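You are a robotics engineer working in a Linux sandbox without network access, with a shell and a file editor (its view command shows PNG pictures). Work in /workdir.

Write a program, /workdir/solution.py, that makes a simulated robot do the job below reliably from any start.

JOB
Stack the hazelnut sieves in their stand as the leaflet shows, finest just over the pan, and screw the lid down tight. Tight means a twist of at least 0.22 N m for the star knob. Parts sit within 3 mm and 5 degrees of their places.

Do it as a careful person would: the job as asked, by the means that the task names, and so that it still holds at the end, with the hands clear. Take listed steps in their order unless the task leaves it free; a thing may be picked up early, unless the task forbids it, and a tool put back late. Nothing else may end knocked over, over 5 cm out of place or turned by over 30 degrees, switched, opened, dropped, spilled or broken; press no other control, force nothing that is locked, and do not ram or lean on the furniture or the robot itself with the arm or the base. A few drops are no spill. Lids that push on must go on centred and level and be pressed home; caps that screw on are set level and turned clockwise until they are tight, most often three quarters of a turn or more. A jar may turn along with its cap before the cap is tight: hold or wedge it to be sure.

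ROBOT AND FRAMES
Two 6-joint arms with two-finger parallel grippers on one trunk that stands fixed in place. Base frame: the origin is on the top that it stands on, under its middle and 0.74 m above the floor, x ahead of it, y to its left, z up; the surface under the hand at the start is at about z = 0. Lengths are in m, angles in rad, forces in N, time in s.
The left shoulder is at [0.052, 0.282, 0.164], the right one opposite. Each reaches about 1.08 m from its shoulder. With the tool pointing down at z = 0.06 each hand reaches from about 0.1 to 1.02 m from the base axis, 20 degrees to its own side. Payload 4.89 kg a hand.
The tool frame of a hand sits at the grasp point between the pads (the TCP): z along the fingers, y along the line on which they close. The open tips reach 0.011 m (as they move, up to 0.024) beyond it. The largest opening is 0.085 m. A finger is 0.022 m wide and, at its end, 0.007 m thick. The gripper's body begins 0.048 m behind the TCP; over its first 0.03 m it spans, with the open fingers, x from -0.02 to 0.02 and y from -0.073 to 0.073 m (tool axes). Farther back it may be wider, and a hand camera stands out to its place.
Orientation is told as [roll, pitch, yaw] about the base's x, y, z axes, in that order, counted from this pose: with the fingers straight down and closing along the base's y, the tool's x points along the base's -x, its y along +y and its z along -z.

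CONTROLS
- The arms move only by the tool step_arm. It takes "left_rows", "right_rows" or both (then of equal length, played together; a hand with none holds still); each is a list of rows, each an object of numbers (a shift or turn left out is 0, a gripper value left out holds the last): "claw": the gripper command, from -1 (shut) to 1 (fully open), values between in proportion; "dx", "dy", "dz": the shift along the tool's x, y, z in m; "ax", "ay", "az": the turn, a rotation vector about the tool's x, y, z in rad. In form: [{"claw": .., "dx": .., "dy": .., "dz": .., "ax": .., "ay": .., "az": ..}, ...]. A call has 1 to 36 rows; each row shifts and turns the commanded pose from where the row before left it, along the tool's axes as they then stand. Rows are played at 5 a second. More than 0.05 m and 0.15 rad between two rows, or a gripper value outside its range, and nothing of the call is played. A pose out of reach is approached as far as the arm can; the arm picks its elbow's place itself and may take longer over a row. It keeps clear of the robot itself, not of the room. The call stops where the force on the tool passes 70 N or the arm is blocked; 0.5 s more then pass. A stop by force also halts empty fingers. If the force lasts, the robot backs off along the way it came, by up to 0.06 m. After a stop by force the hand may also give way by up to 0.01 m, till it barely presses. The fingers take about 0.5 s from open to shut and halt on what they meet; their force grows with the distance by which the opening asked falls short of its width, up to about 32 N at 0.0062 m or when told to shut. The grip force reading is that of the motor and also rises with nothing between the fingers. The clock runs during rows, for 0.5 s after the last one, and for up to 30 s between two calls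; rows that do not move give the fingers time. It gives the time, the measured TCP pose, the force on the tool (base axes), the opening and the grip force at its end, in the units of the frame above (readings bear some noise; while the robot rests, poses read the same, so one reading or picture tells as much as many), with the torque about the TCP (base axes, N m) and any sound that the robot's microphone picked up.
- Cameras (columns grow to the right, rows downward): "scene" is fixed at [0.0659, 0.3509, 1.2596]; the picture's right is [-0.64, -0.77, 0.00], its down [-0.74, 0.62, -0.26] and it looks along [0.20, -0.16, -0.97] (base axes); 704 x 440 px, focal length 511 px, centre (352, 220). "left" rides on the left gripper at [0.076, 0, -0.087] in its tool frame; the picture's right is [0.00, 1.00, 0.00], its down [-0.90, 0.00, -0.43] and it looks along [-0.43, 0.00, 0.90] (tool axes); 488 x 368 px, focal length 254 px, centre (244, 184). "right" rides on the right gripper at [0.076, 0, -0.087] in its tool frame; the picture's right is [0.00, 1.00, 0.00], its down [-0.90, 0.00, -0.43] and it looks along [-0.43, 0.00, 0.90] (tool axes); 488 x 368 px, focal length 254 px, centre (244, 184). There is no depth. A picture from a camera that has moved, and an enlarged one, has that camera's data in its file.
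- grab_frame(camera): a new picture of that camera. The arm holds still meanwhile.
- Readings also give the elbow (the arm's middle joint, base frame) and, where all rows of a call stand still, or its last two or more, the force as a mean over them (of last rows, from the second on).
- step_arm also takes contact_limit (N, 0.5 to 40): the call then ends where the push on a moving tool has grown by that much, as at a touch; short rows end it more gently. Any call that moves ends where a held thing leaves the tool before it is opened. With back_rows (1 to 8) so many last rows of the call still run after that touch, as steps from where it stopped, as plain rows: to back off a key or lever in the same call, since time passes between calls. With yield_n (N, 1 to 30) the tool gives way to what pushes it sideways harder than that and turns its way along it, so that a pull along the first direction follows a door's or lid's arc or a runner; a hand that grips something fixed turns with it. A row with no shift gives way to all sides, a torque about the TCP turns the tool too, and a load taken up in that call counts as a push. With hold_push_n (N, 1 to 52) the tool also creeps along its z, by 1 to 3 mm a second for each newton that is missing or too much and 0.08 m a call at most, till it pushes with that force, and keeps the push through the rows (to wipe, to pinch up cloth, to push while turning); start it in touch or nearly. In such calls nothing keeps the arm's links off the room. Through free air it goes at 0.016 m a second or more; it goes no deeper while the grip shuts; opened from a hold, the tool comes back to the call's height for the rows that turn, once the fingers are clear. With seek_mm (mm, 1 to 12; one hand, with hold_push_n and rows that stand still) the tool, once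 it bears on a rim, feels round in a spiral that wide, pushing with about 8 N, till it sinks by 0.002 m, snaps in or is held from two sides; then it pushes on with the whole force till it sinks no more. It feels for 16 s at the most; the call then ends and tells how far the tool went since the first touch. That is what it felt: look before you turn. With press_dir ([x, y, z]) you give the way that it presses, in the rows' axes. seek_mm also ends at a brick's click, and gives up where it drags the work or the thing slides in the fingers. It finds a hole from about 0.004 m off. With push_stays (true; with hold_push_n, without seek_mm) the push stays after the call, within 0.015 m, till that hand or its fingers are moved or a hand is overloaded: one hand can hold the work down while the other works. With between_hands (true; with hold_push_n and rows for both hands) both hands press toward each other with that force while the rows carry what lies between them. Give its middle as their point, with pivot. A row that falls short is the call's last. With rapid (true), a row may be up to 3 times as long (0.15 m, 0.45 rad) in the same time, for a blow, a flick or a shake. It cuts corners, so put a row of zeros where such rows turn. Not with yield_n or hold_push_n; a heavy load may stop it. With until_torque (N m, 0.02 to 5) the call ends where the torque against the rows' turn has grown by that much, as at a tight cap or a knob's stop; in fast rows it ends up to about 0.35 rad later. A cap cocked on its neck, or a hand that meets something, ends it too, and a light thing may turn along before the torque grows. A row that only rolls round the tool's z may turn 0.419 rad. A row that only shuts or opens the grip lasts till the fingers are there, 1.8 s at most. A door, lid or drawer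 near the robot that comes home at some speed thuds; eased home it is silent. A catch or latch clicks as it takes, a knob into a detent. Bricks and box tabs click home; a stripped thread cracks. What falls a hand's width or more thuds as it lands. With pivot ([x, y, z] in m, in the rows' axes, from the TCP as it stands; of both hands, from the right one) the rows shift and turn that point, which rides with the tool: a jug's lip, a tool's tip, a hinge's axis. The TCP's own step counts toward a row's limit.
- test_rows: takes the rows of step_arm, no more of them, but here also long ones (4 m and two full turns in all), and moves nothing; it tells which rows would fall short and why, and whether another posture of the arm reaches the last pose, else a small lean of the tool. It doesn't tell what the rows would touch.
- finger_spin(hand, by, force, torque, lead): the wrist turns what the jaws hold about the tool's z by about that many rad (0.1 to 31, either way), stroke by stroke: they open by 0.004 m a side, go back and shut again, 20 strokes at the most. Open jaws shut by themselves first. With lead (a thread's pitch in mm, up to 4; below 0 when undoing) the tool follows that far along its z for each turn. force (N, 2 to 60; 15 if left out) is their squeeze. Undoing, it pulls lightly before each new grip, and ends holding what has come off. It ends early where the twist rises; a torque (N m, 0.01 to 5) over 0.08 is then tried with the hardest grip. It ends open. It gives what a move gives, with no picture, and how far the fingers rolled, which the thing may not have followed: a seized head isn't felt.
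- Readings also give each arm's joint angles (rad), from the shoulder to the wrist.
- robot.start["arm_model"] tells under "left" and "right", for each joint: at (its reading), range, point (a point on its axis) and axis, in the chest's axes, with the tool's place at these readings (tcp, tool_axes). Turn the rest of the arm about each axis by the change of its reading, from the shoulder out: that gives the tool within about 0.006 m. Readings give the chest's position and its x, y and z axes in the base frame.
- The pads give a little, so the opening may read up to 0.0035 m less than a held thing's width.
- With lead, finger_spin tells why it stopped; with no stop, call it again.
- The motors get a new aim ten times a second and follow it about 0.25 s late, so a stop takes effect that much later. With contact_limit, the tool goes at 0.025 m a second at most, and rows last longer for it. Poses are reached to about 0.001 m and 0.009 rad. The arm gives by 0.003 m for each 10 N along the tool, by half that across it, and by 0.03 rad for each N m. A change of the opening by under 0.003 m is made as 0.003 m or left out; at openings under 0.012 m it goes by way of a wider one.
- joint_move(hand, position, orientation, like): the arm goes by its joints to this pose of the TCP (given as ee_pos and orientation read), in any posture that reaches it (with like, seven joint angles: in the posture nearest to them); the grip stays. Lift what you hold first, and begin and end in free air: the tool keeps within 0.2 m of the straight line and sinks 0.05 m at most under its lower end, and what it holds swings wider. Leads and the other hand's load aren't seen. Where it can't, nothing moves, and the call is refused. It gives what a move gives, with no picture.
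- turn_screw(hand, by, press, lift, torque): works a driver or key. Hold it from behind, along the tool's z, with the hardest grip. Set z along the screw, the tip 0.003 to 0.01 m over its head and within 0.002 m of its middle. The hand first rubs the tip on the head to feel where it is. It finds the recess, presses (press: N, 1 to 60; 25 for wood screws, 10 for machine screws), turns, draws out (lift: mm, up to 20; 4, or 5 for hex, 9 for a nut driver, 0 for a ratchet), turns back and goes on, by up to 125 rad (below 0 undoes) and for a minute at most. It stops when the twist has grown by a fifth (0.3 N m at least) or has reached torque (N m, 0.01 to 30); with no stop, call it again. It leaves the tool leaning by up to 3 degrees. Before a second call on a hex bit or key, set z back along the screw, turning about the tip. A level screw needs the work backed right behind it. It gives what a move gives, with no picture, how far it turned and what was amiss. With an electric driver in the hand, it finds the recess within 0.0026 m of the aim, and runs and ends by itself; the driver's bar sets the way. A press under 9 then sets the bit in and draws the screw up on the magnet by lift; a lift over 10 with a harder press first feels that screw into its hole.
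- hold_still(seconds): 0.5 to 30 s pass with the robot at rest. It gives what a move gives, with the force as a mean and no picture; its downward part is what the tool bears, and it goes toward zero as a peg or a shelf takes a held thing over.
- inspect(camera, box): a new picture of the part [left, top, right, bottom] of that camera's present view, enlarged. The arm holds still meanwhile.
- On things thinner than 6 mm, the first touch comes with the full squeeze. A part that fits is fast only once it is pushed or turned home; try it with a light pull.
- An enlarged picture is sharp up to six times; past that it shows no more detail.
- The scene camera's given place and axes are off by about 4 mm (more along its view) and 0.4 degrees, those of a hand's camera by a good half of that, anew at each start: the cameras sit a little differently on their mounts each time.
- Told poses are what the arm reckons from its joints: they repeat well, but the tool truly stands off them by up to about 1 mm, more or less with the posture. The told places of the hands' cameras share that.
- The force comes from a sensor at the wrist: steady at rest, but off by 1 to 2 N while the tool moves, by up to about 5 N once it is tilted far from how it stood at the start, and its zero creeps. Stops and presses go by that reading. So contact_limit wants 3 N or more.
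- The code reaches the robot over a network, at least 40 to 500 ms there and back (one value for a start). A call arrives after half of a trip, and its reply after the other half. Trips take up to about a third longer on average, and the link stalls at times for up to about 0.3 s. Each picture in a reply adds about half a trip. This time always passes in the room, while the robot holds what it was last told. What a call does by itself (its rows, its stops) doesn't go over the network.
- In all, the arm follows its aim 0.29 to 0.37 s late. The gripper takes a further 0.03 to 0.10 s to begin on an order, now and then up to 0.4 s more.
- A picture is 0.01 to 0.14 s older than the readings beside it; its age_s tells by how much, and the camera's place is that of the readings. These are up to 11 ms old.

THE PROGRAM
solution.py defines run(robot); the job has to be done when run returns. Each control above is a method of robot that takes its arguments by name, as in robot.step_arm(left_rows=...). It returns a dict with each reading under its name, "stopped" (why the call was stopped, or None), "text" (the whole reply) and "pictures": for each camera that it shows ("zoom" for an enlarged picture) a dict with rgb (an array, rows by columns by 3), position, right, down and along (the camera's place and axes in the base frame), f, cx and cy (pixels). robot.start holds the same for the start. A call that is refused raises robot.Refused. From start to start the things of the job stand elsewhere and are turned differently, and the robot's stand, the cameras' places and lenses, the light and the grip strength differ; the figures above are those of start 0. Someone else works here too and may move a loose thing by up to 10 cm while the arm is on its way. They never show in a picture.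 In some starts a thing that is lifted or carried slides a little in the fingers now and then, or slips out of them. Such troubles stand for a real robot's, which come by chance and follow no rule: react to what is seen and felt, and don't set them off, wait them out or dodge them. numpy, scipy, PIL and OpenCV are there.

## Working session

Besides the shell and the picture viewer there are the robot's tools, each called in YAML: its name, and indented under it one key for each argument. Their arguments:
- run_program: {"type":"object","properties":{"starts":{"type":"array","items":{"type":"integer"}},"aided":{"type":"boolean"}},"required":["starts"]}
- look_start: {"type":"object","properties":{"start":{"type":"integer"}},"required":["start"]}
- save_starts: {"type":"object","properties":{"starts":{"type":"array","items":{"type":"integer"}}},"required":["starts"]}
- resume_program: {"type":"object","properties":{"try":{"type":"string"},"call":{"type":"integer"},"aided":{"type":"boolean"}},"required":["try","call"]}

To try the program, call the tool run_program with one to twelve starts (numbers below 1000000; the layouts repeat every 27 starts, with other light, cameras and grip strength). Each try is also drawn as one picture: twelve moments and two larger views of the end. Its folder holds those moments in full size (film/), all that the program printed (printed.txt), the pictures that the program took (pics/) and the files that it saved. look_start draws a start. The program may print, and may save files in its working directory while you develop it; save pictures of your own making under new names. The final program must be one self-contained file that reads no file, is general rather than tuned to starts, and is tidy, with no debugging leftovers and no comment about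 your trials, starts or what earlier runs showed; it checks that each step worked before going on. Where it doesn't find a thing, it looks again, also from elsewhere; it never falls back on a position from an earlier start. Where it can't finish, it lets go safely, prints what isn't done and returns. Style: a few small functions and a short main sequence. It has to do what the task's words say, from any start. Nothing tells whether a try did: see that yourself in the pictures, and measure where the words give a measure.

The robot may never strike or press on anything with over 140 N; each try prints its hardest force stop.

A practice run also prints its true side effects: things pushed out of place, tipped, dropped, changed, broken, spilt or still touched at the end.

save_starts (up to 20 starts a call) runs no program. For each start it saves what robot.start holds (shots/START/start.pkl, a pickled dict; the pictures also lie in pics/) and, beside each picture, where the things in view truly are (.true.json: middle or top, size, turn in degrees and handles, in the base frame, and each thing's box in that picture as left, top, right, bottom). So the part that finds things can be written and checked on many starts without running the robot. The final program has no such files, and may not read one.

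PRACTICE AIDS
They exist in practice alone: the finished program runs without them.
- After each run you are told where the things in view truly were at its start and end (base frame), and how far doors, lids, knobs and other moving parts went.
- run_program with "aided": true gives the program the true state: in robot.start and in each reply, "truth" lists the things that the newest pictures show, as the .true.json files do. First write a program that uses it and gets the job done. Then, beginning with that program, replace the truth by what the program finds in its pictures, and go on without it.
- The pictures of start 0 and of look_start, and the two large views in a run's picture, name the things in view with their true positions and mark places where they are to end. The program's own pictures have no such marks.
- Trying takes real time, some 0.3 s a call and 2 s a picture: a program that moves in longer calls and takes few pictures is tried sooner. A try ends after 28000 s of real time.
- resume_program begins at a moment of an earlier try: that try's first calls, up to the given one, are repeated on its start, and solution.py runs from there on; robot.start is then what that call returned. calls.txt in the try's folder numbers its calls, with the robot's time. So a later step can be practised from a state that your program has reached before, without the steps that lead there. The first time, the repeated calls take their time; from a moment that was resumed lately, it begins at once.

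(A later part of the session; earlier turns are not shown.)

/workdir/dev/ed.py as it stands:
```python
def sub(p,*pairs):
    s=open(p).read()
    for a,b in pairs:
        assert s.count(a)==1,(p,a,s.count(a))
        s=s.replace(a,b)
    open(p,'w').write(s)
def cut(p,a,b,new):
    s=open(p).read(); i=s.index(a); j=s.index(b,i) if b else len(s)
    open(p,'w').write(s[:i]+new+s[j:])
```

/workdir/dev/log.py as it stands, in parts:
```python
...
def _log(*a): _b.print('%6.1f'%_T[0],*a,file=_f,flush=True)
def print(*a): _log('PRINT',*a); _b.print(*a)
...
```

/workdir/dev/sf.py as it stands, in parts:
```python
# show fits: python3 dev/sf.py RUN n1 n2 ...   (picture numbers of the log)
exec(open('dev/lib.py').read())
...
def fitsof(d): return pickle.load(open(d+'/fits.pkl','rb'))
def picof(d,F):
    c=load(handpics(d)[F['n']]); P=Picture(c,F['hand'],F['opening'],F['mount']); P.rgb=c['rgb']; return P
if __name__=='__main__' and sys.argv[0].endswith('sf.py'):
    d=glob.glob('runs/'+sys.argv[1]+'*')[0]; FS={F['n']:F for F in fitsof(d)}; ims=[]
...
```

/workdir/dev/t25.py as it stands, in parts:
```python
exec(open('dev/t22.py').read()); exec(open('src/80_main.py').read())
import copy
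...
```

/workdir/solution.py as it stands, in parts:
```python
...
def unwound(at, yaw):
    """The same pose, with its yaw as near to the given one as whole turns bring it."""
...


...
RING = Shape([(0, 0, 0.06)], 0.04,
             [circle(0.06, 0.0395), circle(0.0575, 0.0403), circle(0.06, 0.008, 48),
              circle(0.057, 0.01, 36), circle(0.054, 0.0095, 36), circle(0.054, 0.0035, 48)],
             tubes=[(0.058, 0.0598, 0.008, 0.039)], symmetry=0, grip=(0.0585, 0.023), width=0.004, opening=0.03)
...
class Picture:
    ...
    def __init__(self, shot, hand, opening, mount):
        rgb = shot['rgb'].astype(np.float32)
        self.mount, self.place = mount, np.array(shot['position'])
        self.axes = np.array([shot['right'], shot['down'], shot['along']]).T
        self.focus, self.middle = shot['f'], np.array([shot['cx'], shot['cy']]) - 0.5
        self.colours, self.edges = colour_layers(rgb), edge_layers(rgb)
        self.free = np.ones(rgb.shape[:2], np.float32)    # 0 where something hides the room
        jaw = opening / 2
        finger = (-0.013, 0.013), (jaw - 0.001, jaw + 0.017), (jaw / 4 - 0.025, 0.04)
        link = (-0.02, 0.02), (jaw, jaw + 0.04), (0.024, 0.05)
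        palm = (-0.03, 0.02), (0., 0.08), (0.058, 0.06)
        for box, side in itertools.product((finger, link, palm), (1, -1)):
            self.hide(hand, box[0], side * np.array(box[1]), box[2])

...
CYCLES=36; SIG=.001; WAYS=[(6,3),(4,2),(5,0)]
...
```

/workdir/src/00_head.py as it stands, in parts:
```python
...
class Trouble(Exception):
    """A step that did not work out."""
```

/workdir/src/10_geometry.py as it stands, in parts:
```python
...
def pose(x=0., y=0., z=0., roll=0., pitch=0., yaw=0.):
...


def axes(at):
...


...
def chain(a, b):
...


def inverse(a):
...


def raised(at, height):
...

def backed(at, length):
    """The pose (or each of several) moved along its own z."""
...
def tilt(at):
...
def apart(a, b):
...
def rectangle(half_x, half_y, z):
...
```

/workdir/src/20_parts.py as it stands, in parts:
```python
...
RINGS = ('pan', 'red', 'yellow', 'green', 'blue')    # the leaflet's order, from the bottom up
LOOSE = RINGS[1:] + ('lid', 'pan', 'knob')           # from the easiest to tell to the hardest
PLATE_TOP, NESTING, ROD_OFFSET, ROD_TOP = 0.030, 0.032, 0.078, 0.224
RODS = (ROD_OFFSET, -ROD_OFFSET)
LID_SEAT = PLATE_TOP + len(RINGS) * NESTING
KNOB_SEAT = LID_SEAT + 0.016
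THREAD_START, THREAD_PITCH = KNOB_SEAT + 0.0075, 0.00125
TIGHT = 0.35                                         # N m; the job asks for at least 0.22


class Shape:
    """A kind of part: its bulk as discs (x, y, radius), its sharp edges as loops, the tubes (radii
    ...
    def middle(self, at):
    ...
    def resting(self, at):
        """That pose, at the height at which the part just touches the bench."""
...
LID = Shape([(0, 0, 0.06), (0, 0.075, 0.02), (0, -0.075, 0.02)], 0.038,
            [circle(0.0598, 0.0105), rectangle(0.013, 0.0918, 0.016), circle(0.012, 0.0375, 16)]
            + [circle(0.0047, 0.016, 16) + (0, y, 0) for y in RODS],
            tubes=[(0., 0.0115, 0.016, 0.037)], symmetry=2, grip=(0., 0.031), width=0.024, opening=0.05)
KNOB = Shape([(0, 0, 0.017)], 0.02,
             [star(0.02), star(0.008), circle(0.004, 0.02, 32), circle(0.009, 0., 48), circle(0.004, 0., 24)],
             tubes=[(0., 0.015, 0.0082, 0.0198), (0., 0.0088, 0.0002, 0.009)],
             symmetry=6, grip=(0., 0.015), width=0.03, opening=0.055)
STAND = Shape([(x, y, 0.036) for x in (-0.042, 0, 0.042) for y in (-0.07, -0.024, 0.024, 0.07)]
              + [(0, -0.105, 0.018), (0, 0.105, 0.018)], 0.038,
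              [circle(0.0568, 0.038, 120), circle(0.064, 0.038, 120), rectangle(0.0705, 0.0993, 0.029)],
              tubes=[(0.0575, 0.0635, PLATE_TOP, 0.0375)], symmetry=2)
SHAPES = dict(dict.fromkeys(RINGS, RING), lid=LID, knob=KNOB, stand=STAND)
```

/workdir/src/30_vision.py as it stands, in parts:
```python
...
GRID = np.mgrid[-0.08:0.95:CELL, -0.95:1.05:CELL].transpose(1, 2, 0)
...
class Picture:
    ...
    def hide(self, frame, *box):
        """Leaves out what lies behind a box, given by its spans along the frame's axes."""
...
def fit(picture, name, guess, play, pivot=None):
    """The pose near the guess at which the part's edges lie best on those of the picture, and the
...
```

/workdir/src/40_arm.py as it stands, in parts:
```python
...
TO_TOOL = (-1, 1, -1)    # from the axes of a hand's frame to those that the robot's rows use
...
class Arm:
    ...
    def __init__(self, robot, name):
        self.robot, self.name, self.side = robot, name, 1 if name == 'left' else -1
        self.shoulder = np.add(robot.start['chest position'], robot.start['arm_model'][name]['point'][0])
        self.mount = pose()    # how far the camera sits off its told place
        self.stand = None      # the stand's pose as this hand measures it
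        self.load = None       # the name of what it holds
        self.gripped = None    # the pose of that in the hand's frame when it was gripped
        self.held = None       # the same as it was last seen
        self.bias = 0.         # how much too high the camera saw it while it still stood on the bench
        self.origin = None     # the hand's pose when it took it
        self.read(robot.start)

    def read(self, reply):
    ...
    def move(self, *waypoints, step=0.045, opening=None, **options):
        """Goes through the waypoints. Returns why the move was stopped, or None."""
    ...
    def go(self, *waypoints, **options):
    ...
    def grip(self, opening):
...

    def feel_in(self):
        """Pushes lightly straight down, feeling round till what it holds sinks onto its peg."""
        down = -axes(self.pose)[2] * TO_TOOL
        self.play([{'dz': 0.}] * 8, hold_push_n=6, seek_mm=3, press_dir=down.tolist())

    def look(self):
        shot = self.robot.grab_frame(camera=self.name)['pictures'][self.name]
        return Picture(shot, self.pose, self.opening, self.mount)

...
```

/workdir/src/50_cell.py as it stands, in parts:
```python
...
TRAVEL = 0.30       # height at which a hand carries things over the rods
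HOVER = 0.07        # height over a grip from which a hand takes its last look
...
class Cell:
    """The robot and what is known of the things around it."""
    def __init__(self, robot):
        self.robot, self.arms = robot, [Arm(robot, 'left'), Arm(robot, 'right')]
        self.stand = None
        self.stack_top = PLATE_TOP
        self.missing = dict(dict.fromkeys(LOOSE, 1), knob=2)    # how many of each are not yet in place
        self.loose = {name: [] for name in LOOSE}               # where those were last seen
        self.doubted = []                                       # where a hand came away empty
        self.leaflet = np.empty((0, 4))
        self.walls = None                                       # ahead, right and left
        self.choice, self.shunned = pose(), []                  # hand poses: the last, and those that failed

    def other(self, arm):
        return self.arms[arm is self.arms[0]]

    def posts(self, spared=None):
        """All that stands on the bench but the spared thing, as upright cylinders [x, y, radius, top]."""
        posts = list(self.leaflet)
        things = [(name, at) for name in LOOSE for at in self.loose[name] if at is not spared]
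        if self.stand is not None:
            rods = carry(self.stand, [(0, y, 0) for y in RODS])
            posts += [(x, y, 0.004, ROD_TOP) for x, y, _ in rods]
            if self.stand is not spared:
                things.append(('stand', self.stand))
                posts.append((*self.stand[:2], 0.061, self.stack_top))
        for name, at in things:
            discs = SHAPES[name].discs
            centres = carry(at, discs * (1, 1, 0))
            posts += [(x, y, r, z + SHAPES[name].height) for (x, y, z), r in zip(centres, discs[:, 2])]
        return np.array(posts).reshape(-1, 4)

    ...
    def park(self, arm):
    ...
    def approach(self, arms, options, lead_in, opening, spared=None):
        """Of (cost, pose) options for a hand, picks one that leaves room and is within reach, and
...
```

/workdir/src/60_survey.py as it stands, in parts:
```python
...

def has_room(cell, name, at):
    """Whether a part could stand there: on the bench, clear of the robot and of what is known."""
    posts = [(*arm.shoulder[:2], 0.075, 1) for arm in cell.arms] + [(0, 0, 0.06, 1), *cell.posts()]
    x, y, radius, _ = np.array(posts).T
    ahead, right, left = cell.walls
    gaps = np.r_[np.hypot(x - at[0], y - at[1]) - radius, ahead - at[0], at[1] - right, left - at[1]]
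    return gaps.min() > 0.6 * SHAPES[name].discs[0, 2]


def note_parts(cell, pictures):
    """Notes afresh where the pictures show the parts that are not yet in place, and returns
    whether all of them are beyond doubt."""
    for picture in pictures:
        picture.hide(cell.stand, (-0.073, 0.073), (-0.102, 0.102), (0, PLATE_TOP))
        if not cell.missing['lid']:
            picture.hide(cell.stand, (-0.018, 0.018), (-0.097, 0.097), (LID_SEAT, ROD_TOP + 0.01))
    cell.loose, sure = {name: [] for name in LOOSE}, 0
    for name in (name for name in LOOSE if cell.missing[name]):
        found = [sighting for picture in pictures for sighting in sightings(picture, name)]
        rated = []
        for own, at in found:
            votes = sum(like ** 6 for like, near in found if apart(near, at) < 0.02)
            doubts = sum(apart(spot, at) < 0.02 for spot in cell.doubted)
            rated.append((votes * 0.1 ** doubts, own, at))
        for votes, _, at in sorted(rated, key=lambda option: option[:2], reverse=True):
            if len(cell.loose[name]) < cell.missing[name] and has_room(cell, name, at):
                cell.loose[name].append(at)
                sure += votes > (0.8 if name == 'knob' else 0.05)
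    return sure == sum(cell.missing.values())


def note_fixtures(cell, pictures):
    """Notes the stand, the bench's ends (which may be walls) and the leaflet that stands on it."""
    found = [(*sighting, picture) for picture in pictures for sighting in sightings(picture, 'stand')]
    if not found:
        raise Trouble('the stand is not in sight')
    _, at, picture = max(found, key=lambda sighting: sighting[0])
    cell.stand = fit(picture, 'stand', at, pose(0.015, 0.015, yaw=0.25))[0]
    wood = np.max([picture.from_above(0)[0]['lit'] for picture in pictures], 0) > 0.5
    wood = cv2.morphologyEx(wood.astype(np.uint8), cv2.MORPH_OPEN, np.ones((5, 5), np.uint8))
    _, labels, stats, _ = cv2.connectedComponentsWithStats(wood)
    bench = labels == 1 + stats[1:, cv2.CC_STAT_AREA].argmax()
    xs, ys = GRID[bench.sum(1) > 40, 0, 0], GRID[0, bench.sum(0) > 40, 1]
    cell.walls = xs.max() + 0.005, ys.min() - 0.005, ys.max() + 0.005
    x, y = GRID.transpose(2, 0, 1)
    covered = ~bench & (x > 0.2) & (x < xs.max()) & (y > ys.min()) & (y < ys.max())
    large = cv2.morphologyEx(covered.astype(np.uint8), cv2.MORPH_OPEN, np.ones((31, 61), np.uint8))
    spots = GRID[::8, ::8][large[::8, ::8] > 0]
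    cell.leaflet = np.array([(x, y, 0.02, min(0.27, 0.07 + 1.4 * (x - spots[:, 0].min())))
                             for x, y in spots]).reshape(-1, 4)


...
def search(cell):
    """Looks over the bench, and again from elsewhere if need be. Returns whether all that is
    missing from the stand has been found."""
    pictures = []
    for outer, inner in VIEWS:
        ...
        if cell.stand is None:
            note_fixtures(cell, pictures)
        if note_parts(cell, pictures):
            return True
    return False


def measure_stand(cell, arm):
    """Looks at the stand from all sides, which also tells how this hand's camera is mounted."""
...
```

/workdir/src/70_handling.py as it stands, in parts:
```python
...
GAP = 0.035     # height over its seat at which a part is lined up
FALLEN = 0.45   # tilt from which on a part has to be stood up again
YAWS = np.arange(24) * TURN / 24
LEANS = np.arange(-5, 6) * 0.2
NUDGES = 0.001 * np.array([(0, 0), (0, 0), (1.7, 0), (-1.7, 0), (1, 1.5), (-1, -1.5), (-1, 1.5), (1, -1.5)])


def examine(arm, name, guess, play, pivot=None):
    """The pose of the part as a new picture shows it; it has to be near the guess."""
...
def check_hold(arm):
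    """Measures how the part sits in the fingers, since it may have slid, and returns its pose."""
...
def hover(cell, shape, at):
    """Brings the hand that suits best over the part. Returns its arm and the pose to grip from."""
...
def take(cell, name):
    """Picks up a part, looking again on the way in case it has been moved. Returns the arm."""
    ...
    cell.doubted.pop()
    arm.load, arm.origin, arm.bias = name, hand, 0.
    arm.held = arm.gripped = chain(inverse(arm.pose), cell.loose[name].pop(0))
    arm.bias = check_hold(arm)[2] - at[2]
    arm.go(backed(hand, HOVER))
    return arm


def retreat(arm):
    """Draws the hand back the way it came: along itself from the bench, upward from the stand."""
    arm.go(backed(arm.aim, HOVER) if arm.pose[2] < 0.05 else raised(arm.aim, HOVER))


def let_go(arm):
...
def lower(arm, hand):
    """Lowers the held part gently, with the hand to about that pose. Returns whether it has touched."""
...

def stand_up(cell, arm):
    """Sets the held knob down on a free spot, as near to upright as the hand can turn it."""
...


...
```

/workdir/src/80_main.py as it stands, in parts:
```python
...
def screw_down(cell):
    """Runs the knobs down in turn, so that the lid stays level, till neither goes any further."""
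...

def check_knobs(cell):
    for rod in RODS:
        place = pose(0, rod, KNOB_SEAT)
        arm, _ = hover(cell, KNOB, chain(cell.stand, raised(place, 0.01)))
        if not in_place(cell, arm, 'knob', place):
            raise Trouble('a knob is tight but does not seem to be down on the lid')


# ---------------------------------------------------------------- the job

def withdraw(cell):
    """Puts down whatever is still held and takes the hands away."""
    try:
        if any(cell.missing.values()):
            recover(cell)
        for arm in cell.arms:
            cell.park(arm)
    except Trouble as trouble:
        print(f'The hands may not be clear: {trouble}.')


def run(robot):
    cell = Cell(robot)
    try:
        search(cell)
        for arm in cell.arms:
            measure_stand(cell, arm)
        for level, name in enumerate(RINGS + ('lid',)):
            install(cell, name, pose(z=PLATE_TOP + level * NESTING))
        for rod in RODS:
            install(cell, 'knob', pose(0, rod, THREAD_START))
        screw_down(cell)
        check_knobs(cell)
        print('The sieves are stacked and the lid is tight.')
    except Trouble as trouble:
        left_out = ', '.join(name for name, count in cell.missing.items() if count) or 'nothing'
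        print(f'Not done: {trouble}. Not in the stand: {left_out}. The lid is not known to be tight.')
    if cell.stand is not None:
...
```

```bash
cd /workdir; rm -rf src_bak2; cp -r src src_bak2; python3 - <<'E'
exec(open('dev/ed.py').read())
sub('src/20_parts.py',
("""TIGHT = 0.35                                         # N m; the job asks for at least 0.22
""","""TIGHT = 0.35                                         # N m; the job asks for at least 0.22
STEPS = ([(name, pose(z=PLATE_TOP + level * NESTING)) for level, name in enumerate(RINGS + ('lid',))]
         + [('knob', pose(0, rod, THREAD_START)) for rod in RODS])    # each part and its place in the stand
"""),
("""STAND = Shape([(x, y, 0.036) for x in (-0.042, 0, 0.042) for y in (-0.07, -0.024, 0.024, 0.07)]
              + [(0, -0.105, 0.018), (0, 0.105, 0.018)], 0.038,
""","""STAND = Shape([(0, 0, 0.064)] + [(x, y, 0.01) for x, y, _ in rectangle(0.061, 0.09, 0)[::2]], PLATE_TOP,
"""))
cut('src/40_arm.py','    def feel_in(self):','    def look(self):','''    def push_home(self, seek):
        """Pushes lightly straight down, feeling round or just giving way, so that its load sinks home."""
        down = -axes(self.pose)[2] * TO_TOOL
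        manner = {'seek_mm': 3} if seek else {'yield_n': 1.5}
        self.play([{'dz': 0.}] * 14, hold_push_n=6, press_dir=down.tolist(), **manner)

''')
sub('src/40_arm.py',("        self.origin = None     # the hand's pose when it took it\n",""))
cut('src/50_cell.py','        self.stand = None\n','    def other(self','''        self.stand = None
        self.done = 0                                # how many of the STEPS are done
        self.shaken = False                          # whether the stack has been touched since it was checked
        self.loose = {name: [] for name in LOOSE}    # where the other parts were last seen
        self.doubted = []                            # where a hand came away empty
        self.leaflet = np.empty((0, 4))
        self.walls = None                            # ahead, right and left
        self.choice, self.shunned = pose(), []       # hand poses: the last, and those that failed

    def missing(self):
        return [name for name, _ in STEPS[self.done:]]

''')
sub('src/50_cell.py',
("""                posts.append((*self.stand[:2], 0.061, self.stack_top))
""","""                top = min(PLATE_TOP + self.done * NESTING, KNOB_SEAT)
                posts += [(*self.stand[:2], 0.061, top)] + [(x, y, 0.018, top) for x, y, _ in rods]
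"""))
cut('src/60_survey.py','def has_room(','def note_parts(','''def room_at(cell, at):
    """How far that spot on the bench is from the bench's ends, the robot and the known things."""
    posts = [(*arm.shoulder[:2], 0.075, 1) for arm in cell.arms] + [(0, 0, 0.06, 1), *cell.posts()]
    x, y, radius, _ = np.array(posts).T
    ahead, right, left = cell.walls
    return min(*np.hypot(x - at[0], y - at[1]) - radius, ahead - at[0], at[1] - right, left - at[1])


''')
sub('src/60_survey.py',
("""    for picture in pictures:
        picture.hide(cell.stand, (-0.073""","""    missing = cell.missing()
    for picture in pictures:
        picture.hide(cell.stand, (-0.073"""),
("        if not cell.missing['lid']:","        if 'lid' not in missing:"),
("    for name in (name for name in LOOSE if cell.missing[name]):","    for name in (name for name in LOOSE if name in missing):"),
("""            if len(cell.loose[name]) < cell.missing[name] and has_room(cell, name, at):
""","""            fits = room_at(cell, at) > 0.6 * SHAPES[name].discs[0, 2]
            if fits and len(cell.loose[name]) < missing.count(name):
"""),
("    return sure == sum(cell.missing.values())","    return sure == len(missing)"),
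("""    if not found:
        raise Trouble('the stand is not in sight')
""","""    if not found:
        return
"""),
("""        if note_parts(cell, pictures):
            return True
    return False
""","""        if cell.stand is not None and note_parts(cell, pictures):
            return True
    if cell.stand is None:
        raise Trouble('the stand is not in sight')
    return False
"""))
sub('src/70_handling.py',
("NUDGES = 0.001 * np.array([(0, 0), (0, 0), (1.7, 0), (-1.7, 0), (1, 1.5), (-1, -1.5), (-1, 1.5), (1, -1.5)])\n",""),
("    arm.load, arm.origin, arm.bias = name, hand, 0.","    arm.load, arm.bias = name, 0."),
("""    arm.go(backed(hand, HOVER))
    return arm
""","""    retreat(arm)
    return arm
"""))
cut('src/70_handling.py','def stand_up(',None,'''def set_down(cell, arm):
    """Sets the held part down on a free spot, as near to upright as the hand can turn it."""
    name, shape, handy = arm.load, SHAPES[arm.load], (0.42, cell.stand[1] + arm.side * 0.3)
    need = max(np.hypot(x, y) + radius for x, y, radius in shape.discs) + 0.015
    spots = [spot for spot in GRID[::8, ::8].reshape(-1, 2) if room_at(cell, spot) > need]
    spots.sort(key=lambda spot: apart(spot, handy) - 2 * min(room_at(cell, spot), 0.1))
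    options = []
    for spot, lean, yaw in itertools.product(spots[:12:3], LEANS, YAWS[::2]):
        part = np.r_[spot, chain(pose(pitch=lean, yaw=yaw), arm.held)[2:]]
        options.append((8 * tilt(part), chain(shape.resting(part), inverse(arm.held))))
    _, hand = cell.approach([arm], options, lambda hand: backed(hand, HOVER), shape.opening)
    lower(arm, hand)
    let_go(arm)
    part = chain(hand, arm.held)
    cell.loose[name].insert(0, pose(*shape.middle(part)[:2], yaw=part[5]))


def fetch(cell, name):
    """Takes a part the right way up. Returns the arm that holds it."""
    for _ in range(6):
        arm = take(cell, name)
        if tilt(check_hold(arm)) < FALLEN:
            return arm
        set_down(cell, arm)
    raise Trouble('it does not stay upright')


def seated(shape, at, seat, slack=0.004):
    height = at[2] - seat[2]
    return apart(at, seat) < 0.004 and -0.004 < height < slack - shape.discs[0, 2] * tilt(at)


def put(cell, arm, seat):
    """Lowers the held part by touch, and lets go only once it is down on the seat."""
    def over(height):
        return chain(raised(seat, height), inverse(arm.held))

    shape, lift = SHAPES[arm.load], ROD_TOP + 0.04 - seat[2]
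    yaws = YAWS[::12] if shape is LID else YAWS
    options = [(0., chain(seat + pose(yaw=yaw), inverse(arm.held))) for yaw in yaws]
    _, hand = cell.approach([arm], options, lambda hand: raised(hand, lift), shape.opening, cell.stand)
    seat, cell.shaken = chain(hand, arm.held), True
    if lift > 0.1:
        check_hold(arm)
    for again in (False, True):
        arm.go(over(GAP))
        check_hold(arm)
        arm.go(over(GAP))
        touched = lower(arm, over(0))
        if arm.load in ('pan', 'knob'):    # the stand bears a push; the loose stack does not
            arm.push_home(seek=again or shape is KNOB)
        if seated(shape, check_hold(arm), seat, slack=0.003) and touched:
            return let_go(arm)
    raise Trouble('it does not go down on its seat')


def near_seat(arm, name, seat):
    """The pose of the part on or askew over its seat, as the hand above it sees it; or None."""
    picture, shape = arm.look(), SHAPES[name]
    turn = 0.1 * shape.symmetry
    for guess, play in ((seat, pose(0.005, 0.005, 0.008, 0.08, 0.08, turn)),
                        (raised(seat, 0.007), pose(0.02, 0.02, 0.014, 0.25, 0.25, turn))):
        found, share = fit(picture, name, guess, play)
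        if share > (0.54 if shape is KNOB else 0.64):
            return found
    return None


# ---------------------------------------------------------------- stacking

ATTEMPTS = 24


def do_step(cell):
    name, place = STEPS[cell.done]
    arm = fetch(cell, name)
    seat = chain(arm.stand, place)
    put(cell, arm, seat)
    found = near_seat(arm, name, seat)
    if found is None or not seated(SHAPES[name], found, seat):
        raise Trouble('it has not stayed on its seat')
    cell.done, cell.shaken = cell.done + 1, False


def draw_back(cell):
    """After a step has failed: the hands draw back, and set down what they still hold."""
    cell.shunned.append(cell.choice)
    for arm in cell.arms:
        if not arm.load:
            arm.grip(max(arm.opening, 0.02) + 0.01)
        if arm.pose[2] < 0.05:
            arm.move(backed(arm.pose, HOVER), step=0.005, contact_limit=20)
        elif apart(arm.pose, cell.stand) < 0.1 and arm.pose[2] < TRAVEL:
            arm.move(raised(arm.pose, TRAVEL - arm.pose[2]), step=0.005, contact_limit=20)
        if arm.load:
            set_down(cell, arm)


def take_stock(cell):
    """Finds out, from the top down, how much of the stack is right, and takes off what is not."""
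    top = STEPS[cell.done][1][2] + 0.01
    for cell.done in range(cell.done, -1, -1):
        name, place = STEPS[cell.done]
        arm, _ = hover(cell, SHAPES[name], chain(cell.stand, pose(*place[:2], top)))
        found = near_seat(arm, name, chain(arm.stand, place))
        if found is None:
            continue
        if seated(SHAPES[name], found, chain(arm.stand, place)):
            cell.done += 1
            break
        cell.loose[name].insert(0, found)
        set_down(cell, take(cell, name))
    cell.shaken = False


def stack(cell):
    """Does the steps in their order. After any trouble it looks at how things stand and goes on."""
    for attempt in range(ATTEMPTS):
        try:
            if attempt:
                draw_back(cell)
                if cell.shaken or not search(cell):
                    take_stock(cell)
                    search(cell)
            while cell.missing():
                do_step(cell)
            return
        except Trouble as trouble:
            print(f'Trouble with the {cell.missing()[0]}: {trouble}.')
    raise Trouble('the stack could not be built')


''')
cut('src/80_main.py','def check_knobs(',None,'''def check_knobs(cell):
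    for rod in RODS:
        arm, _ = hover(cell, KNOB, chain(cell.stand, pose(0, rod, THREAD_START)))
        seat = chain(arm.stand, pose(0, rod, KNOB_SEAT))
        if not seated(KNOB, examine(arm, 'knob', seat, pose(0.004, 0.004, 0.009, yaw=0.6)), seat):
            raise Trouble('a knob is tight but does not seem to be down on the lid')


# ---------------------------------------------------------------- the job

def withdraw(cell):
    """Puts down whatever is still held and takes the hands away."""
    try:
        if cell.missing():
            draw_back(cell)
        for arm in cell.arms:
            cell.park(arm)
    except Trouble as trouble:
        print(f'The hands may not be clear: {trouble}.')


def run(robot):
    cell = Cell(robot)
    try:
        search(cell)
        for arm in cell.arms:
            measure_stand(cell, arm)
        stack(cell)
        screw_down(cell)
        check_knobs(cell)
        print('The sieves are stacked and the lid is tight.')
    except Trouble as trouble:
        left_out = ', '.join(cell.missing()) or 'nothing'
        print(f'Not done: {trouble}. Not in the stand: {left_out}. The lid is not known to be tight.')
    if cell.stand is not None:
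        withdraw(cell)
''')
E
sh dev/b.sh; grep -n "stack_top\|origin\b\|has_room\|in_place\|recover\|feel_in" src/*.py
```

```text
built
src/10_geometry.py:2:# A pose is [x, y, z, roll, pitch, yaw]. A hand's frame has its origin at the TCP, y along the
src/10_geometry.py:3:# jaws and z up the gripper; a part's frame has its origin in the middle of its foot.
```

```bash
cd /workdir; python3 - <<'E'
exec(open('dev/ed.py').read())
sub('src/70_handling.py',("print(f'Trouble with the {cell.missing()[0]}: {trouble}.')","print(f'Trouble at step {cell.done + 1}: {trouble}.')"))
E
cat > dev/t48.py <<'E'
exec(open('dev/sf.py').read().split("if __name__")[0])
import collections
R=collections.defaultdict(list)
def two(P,name,seat):
    t=0.1*SHAPES[name].symmetry
    return [fit(P,name,g,p) for g,p in ((seat,pose(.005,.005,.008,.08,.08,t)),(raised(seat,.007),pose(.02,.02,.014,.25,.25,t)))]
for d in [g for a in sys.argv[1:] for g in sorted(glob.glob('runs/'+a+'*'))]:
    FS={F['n']:F for F in fitsof(d)[::-1] if F['who'].startswith('in_place')}
    for n,F in sorted(FS.items()):
        P=picof(d,F); name=F['name']; g=F['guess']
        if name=='knob' and 'again' in F['who']:
            r=two(P,'knob',g); R['empty rod'].append([r[0][1],r[1][1]]); print(d,n,'rod',[(round(q,2),np.round((f-g)*1000)[:5].tolist()) for f,q in r]); continue
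        if 'again' in F['who'] or name=='knob' or F['q']<.64: continue
        k=(RINGS+('lid',)).index(name)
        if k<5: nm=STEPS[k+1][0]; r=two(P,nm,raised(g,NESTING)); R['no '+nm].append([r[0][1],r[1][1]])
        else:
            for rod in RODS: r=two(P,'knob',chain(g,pose(0,rod,THREAD_START-LID_SEAT))); R['no knob (from lid)'].append([r[0][1],r[1][1]])
for k,v in R.items(): v=np.array(v); print(k,len(v),'max',v.max(0).round(2),'median',np.median(v,0).round(2))
E
python3 dev/t48.py 039 036 037 038
```

```text
runs/039_start124 102 rod [(np.float64(0.45), [0.0, -1.0, -8.0, -0.0, -0.0]), (np.float64(0.37), [-0.0, -7.0, 6.0, 87.0, -5.0])]
runs/039_start124 115 rod [(np.float64(0.22), [1.0, 1.0, -8.0, 0.0, 0.0]), (np.float64(0.31), [1.0, 10.0, -6.0, 41.0, 3.0])]
runs/039_start124 129 rod [(np.float64(0.23), [0.0, 1.0, -8.0, -0.0, 0.0]), (np.float64(0.37), [1.0, 13.0, -4.0, 152.0, -1.0])]
runs/039_start124 144 rod [(np.float64(0.24), [0.0, 1.0, -8.0, -0.0, -0.0]), (np.float64(0.29), [0.0, 16.0, 0.0, 190.0, 0.0])]
runs/039_start124 157 rod [(np.float64(0.33), [-5.0, -0.0, -0.0, -0.0, -0.0]), (np.float64(0.46), [-4.0, -2.0, 7.0, 1.0, -235.0])]
runs/039_start124 172 rod [(np.float64(0.36), [-5.0, 0.0, -0.0, 0.0, -0.0]), (np.float64(0.32), [-6.0, 0.0, 2.0, 2.0, -0.0])]Traceback (most recent call last):
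  File "/workdir/dev/t48.py", line 8, in <module>
    FS={F['n']:F for F in fitsof(d)[::-1] if F['who'].startswith('in_place')}
                          ~~~~~~^^^
  File "<string>", line 4, in fitsof
FileNotFoundError: [Errno 2] No such file or directory: 'runs/037_start111/fits.pkl'
```

```bash
cd /workdir; python3 dev/t48.py 039 036 2>&1 | tail -9
```

```text
runs/039_start124 157 rod [(np.float64(0.33), [-5.0, -0.0, -0.0, -0.0, -0.0]), (np.float64(0.46), [-4.0, -2.0, 7.0, 1.0, -235.0])]
runs/039_start124 172 rod [(np.float64(0.36), [-5.0, 0.0, -0.0, 0.0, -0.0]), (np.float64(0.32), [-6.0, 0.0, 2.0, 2.0, -0.0])]
no red 25 max [0.34 0.68] median [0.3  0.41]
no yellow 24 max [0.37 0.62] median [0.31 0.39]
no green 23 max [0.53 0.59] median [0.31 0.4 ]
no blue 23 max [0.47 0.57] median [0.31 0.41]
no lid 23 max [0.53 0.56] median [0.44 0.45]
no knob (from lid) 46 max [0.39 0.43] median [0.27 0.28]
empty rod 6 max [0.45 0.46] median [0.29 0.35]
```

```bash
cd /workdir; cat runs/03[3-9]*/log.txt | grep "in_place<bring" | awk '{print $3,$4,$6}' | sort | awk '{k=$1" "$2; a[k]=a[k]" "$3} END{for(k in a) print k,a[k]}' | sort | cut -c1-200; grep -h "in_place" runs/039_start136/log.txt runs/039_start120/log.txt | head -12
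```

```text
in_place<bring blue  0.85 0.86 0.90 0.90 0.90 0.91 0.92 0.92 0.92 0.93 0.93 0.93 0.94 0.94 0.94 0.94 0.95 0.95 0.96 0.96 0.96 0.96 0.97
in_place<bring green  0.79 0.83 0.85 0.87 0.87 0.88 0.89 0.89 0.89 0.90 0.90 0.90 0.90 0.90 0.90 0.91 0.91 0.91 0.92 0.92 0.94 0.95 0.97
in_place<bring knob  0.67 0.70 0.71 0.72 0.73 0.73 0.74 0.77 0.77 0.79 0.79 0.79 0.79 0.80 0.81 0.82 0.82 0.83 0.83 0.83 0.84 0.84 0.84 0.84 0.84 0.85 0.85 0.85 0.86 0.86 0.86 0.86 0.87 0.87 0.87 0.87
in_place<bring lid  0.72 0.76 0.78 0.78 0.78 0.78 0.79 0.79 0.79 0.80 0.80 0.80 0.81 0.81 0.81 0.81 0.81 0.81 0.81 0.82 0.82 0.83 0.84
in_place<bring pan  0.65 0.84 0.84 0.84 0.85 0.85 0.85 0.85 0.85 0.86 0.86 0.87 0.87 0.87 0.88 0.88 0.88 0.88 0.89 0.89 0.90 0.90 0.90 0.90 0.91
in_place<bring red  0.86 0.87 0.87 0.88 0.88 0.88 0.89 0.89 0.89 0.89 0.90 0.90 0.91 0.91 0.91 0.91 0.92 0.92 0.92 0.92 0.93 0.93 0.94 0.95
in_place<bring yellow  0.82 0.86 0.87 0.87 0.87 0.87 0.88 0.88 0.89 0.89 0.90 0.90 0.90 0.91 0.91 0.91 0.92 0.92 0.93 0.93 0.94 0.95 0.96
in_place<bring_again knob  0.22 0.23 0.24 0.29 0.31 0.33 0.33 0.36 0.36 0.42 0.45 0.47
in_place<bring_again pan  0.56 0.86
 142.7   fit#29 in_place<bring pan q 0.65 [ 0.3851 -0.0354  0.0328 -0.0371 -0.0349 -0.0032] d [  5.4  -5.7   2.8 -37.1 -34.9   0. ] op 0.0300
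 225.5   fit#42 in_place<bring_again pan q 0.56 [ 0.381  -0.0349  0.038  -0.0102  0.     -0.0032] d [  1.3  -5.2   8.  -10.2   0.    0. ] op 0.0300
 225.5   fit#42 in_place<bring_again pan q 0.86 [ 0.3841 -0.0404  0.0345 -0.1157 -0.0427 -0.0031] d [   4.4  -10.7    4.5 -115.7  -42.7    0. ] op 0.0300
 262.1   fit#50 in_place<bring pan q 0.87 [ 0.3801 -0.0295  0.029  -0.0043 -0.0088 -0.0032] d [ 0.4  0.2 -1.  -4.3 -8.8 -0. ] op 0.0300
 296.2   fit#58 in_place<bring red q 0.93 [ 0.3796 -0.0298  0.062   0.0008 -0.0002 -0.0032] d [-0.1 -0.1 -0.   0.8 -0.2  0. ] op 0.0300
 333.6   fit#66 in_place<bring yellow q 0.87 [ 0.3776 -0.0297  0.0937  0.0005  0.     -0.0043] d [-0.9  0.4 -0.3  0.5  0.   0. ] op 0.0300
 368.6   fit#74 in_place<bring green q 0.90 [ 0.3786 -0.0301  0.1255  0.     -0.0004 -0.0043] d [ 0.   0.  -0.5  0.  -0.4 -0. ] op 0.0300
 403.7   fit#82 in_place<bring blue q 0.94 [ 0.3789 -0.0309  0.158  -0.0003 -0.0003 -0.0043] d [ 0.4 -0.8 -0.  -0.3 -0.3  0. ] op 0.0300
 437.0   fit#89 in_place<bring lid q 0.78 [ 0.3785 -0.0298  0.1895  0.0001 -0.0003 -0.0093] d [-0.1  0.3 -0.5  0.1 -0.3 -5. ] op 0.0508
 471.4   fit#96 in_place<bring knob q 0.71 [ 0.3786  0.0479  0.2135  0.0004 -0.      0.033 ] d [-0.3 -0.   0.   0.4 -0.  37.3] op 0.0556
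 507.5   fit#103 in_place<bring knob q 0.86 [ 0.3799 -0.1081  0.2135 -0.0004  0.001  -0.4699] d [   0.5   -0.4    0.    -0.4    1.  -466.7] op 0.0548
1154.6   fit#104 in_place<check_knobs knob q 0.86 [ 0.3801  0.0483  0.206  -0.0025  0.0013  0.3799] d [  0.2  -0.    0.   -2.5   1.3 383. ] op 0.0556
```

```bash
cd /workdir; python3 - <<'E'
exec(open('dev/ed.py').read())
sub('src/70_handling.py',("        if share > (0.54 if shape is KNOB else 0.64):","        if share > {RING: 0.72, LID: 0.64, KNOB: 0.56}[shape]:"))
E
cat > dev/main_kick.py <<'E'

_let=let_go; REL=[]
def let_go(arm):
    REL.append((arm,arm.pose.copy())); _let(arm)
def state(r,N):
    t={x['name'].replace('sieve','').strip():x for x in r['truth']}
    return np.array([[*t[n]['centre'],t[n]['yaw'],t[n]['tilt']] if n in t else [np.nan]*5 for n in RINGS[:N]],float)
_stack=stack; _do=do_step; KICK=[True]
def provoke(cell,N,rng):
    robot=cell.robot; arm,h0=REL[-1]; robot.grab_frame(camera=arm.name); s0=state(robot.hold_still(seconds=.5),N)
    seat=chain(arm.stand,pose(z=PLATE_TOP+(N-1)*NESTING)); h0[2]+=.0003; local=chain(inverse(seat),h0)
    last={}; rd=arm.read
    def read(r): last['r']=r; return rd(r)
    arm.read=read
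    def hand(psi,err=pose(),up=0.): return unwound(chain(seat+pose(z=up,yaw=psi)+err,local),h0[5])
    psi=0.; arm.go(h0,step=.005)
    for i in range(CYCLES):
        arm.grip(0); new=rng.uniform(-.2,.2); err=pose(*rng.normal(0,.001,2),rng.normal(0,.0006),*rng.normal(0,.005,2))
        arm.move(hand(psi,up=.012),hand(new,err,.012),hand(new,err,.007),step=.005); psi=new
        arm.grip(.03); arm.move(hand(psi)); d=state(last['r'],N)
        if np.nanmax(np.r_[d[:,4]/2,abs(d[:,2]-s0[:,2])/.0025])>=1: _log('KICKED',i,d.tolist()); break
    else: _log('NO KICK')
    retreat(arm); cell.done-=1; cell.shaken=True
    raise Trouble('provoked')
def do_step(cell):
    global NN,RNG
    if 'NN' not in globals():
        RNG=np.random.default_rng(int(abs(cell.robot.start['pictures']['scene']['position'][0])*1e6)); NN=int(RNG.choice(LEVELS))
    _do(cell)
    if cell.done==NN and KICK: KICK.pop(); provoke(cell,NN,RNG)
def screw_down(cell): _log('STACKED')
def check_knobs(cell): pass
E
(cat src/*.py dev/log.py; echo "LEVELS=(2,3,4,5); CYCLES=110"; cat dev/main_kick.py) > solution.py; python3 -m py_compile solution.py
```

```text
(no output)
```

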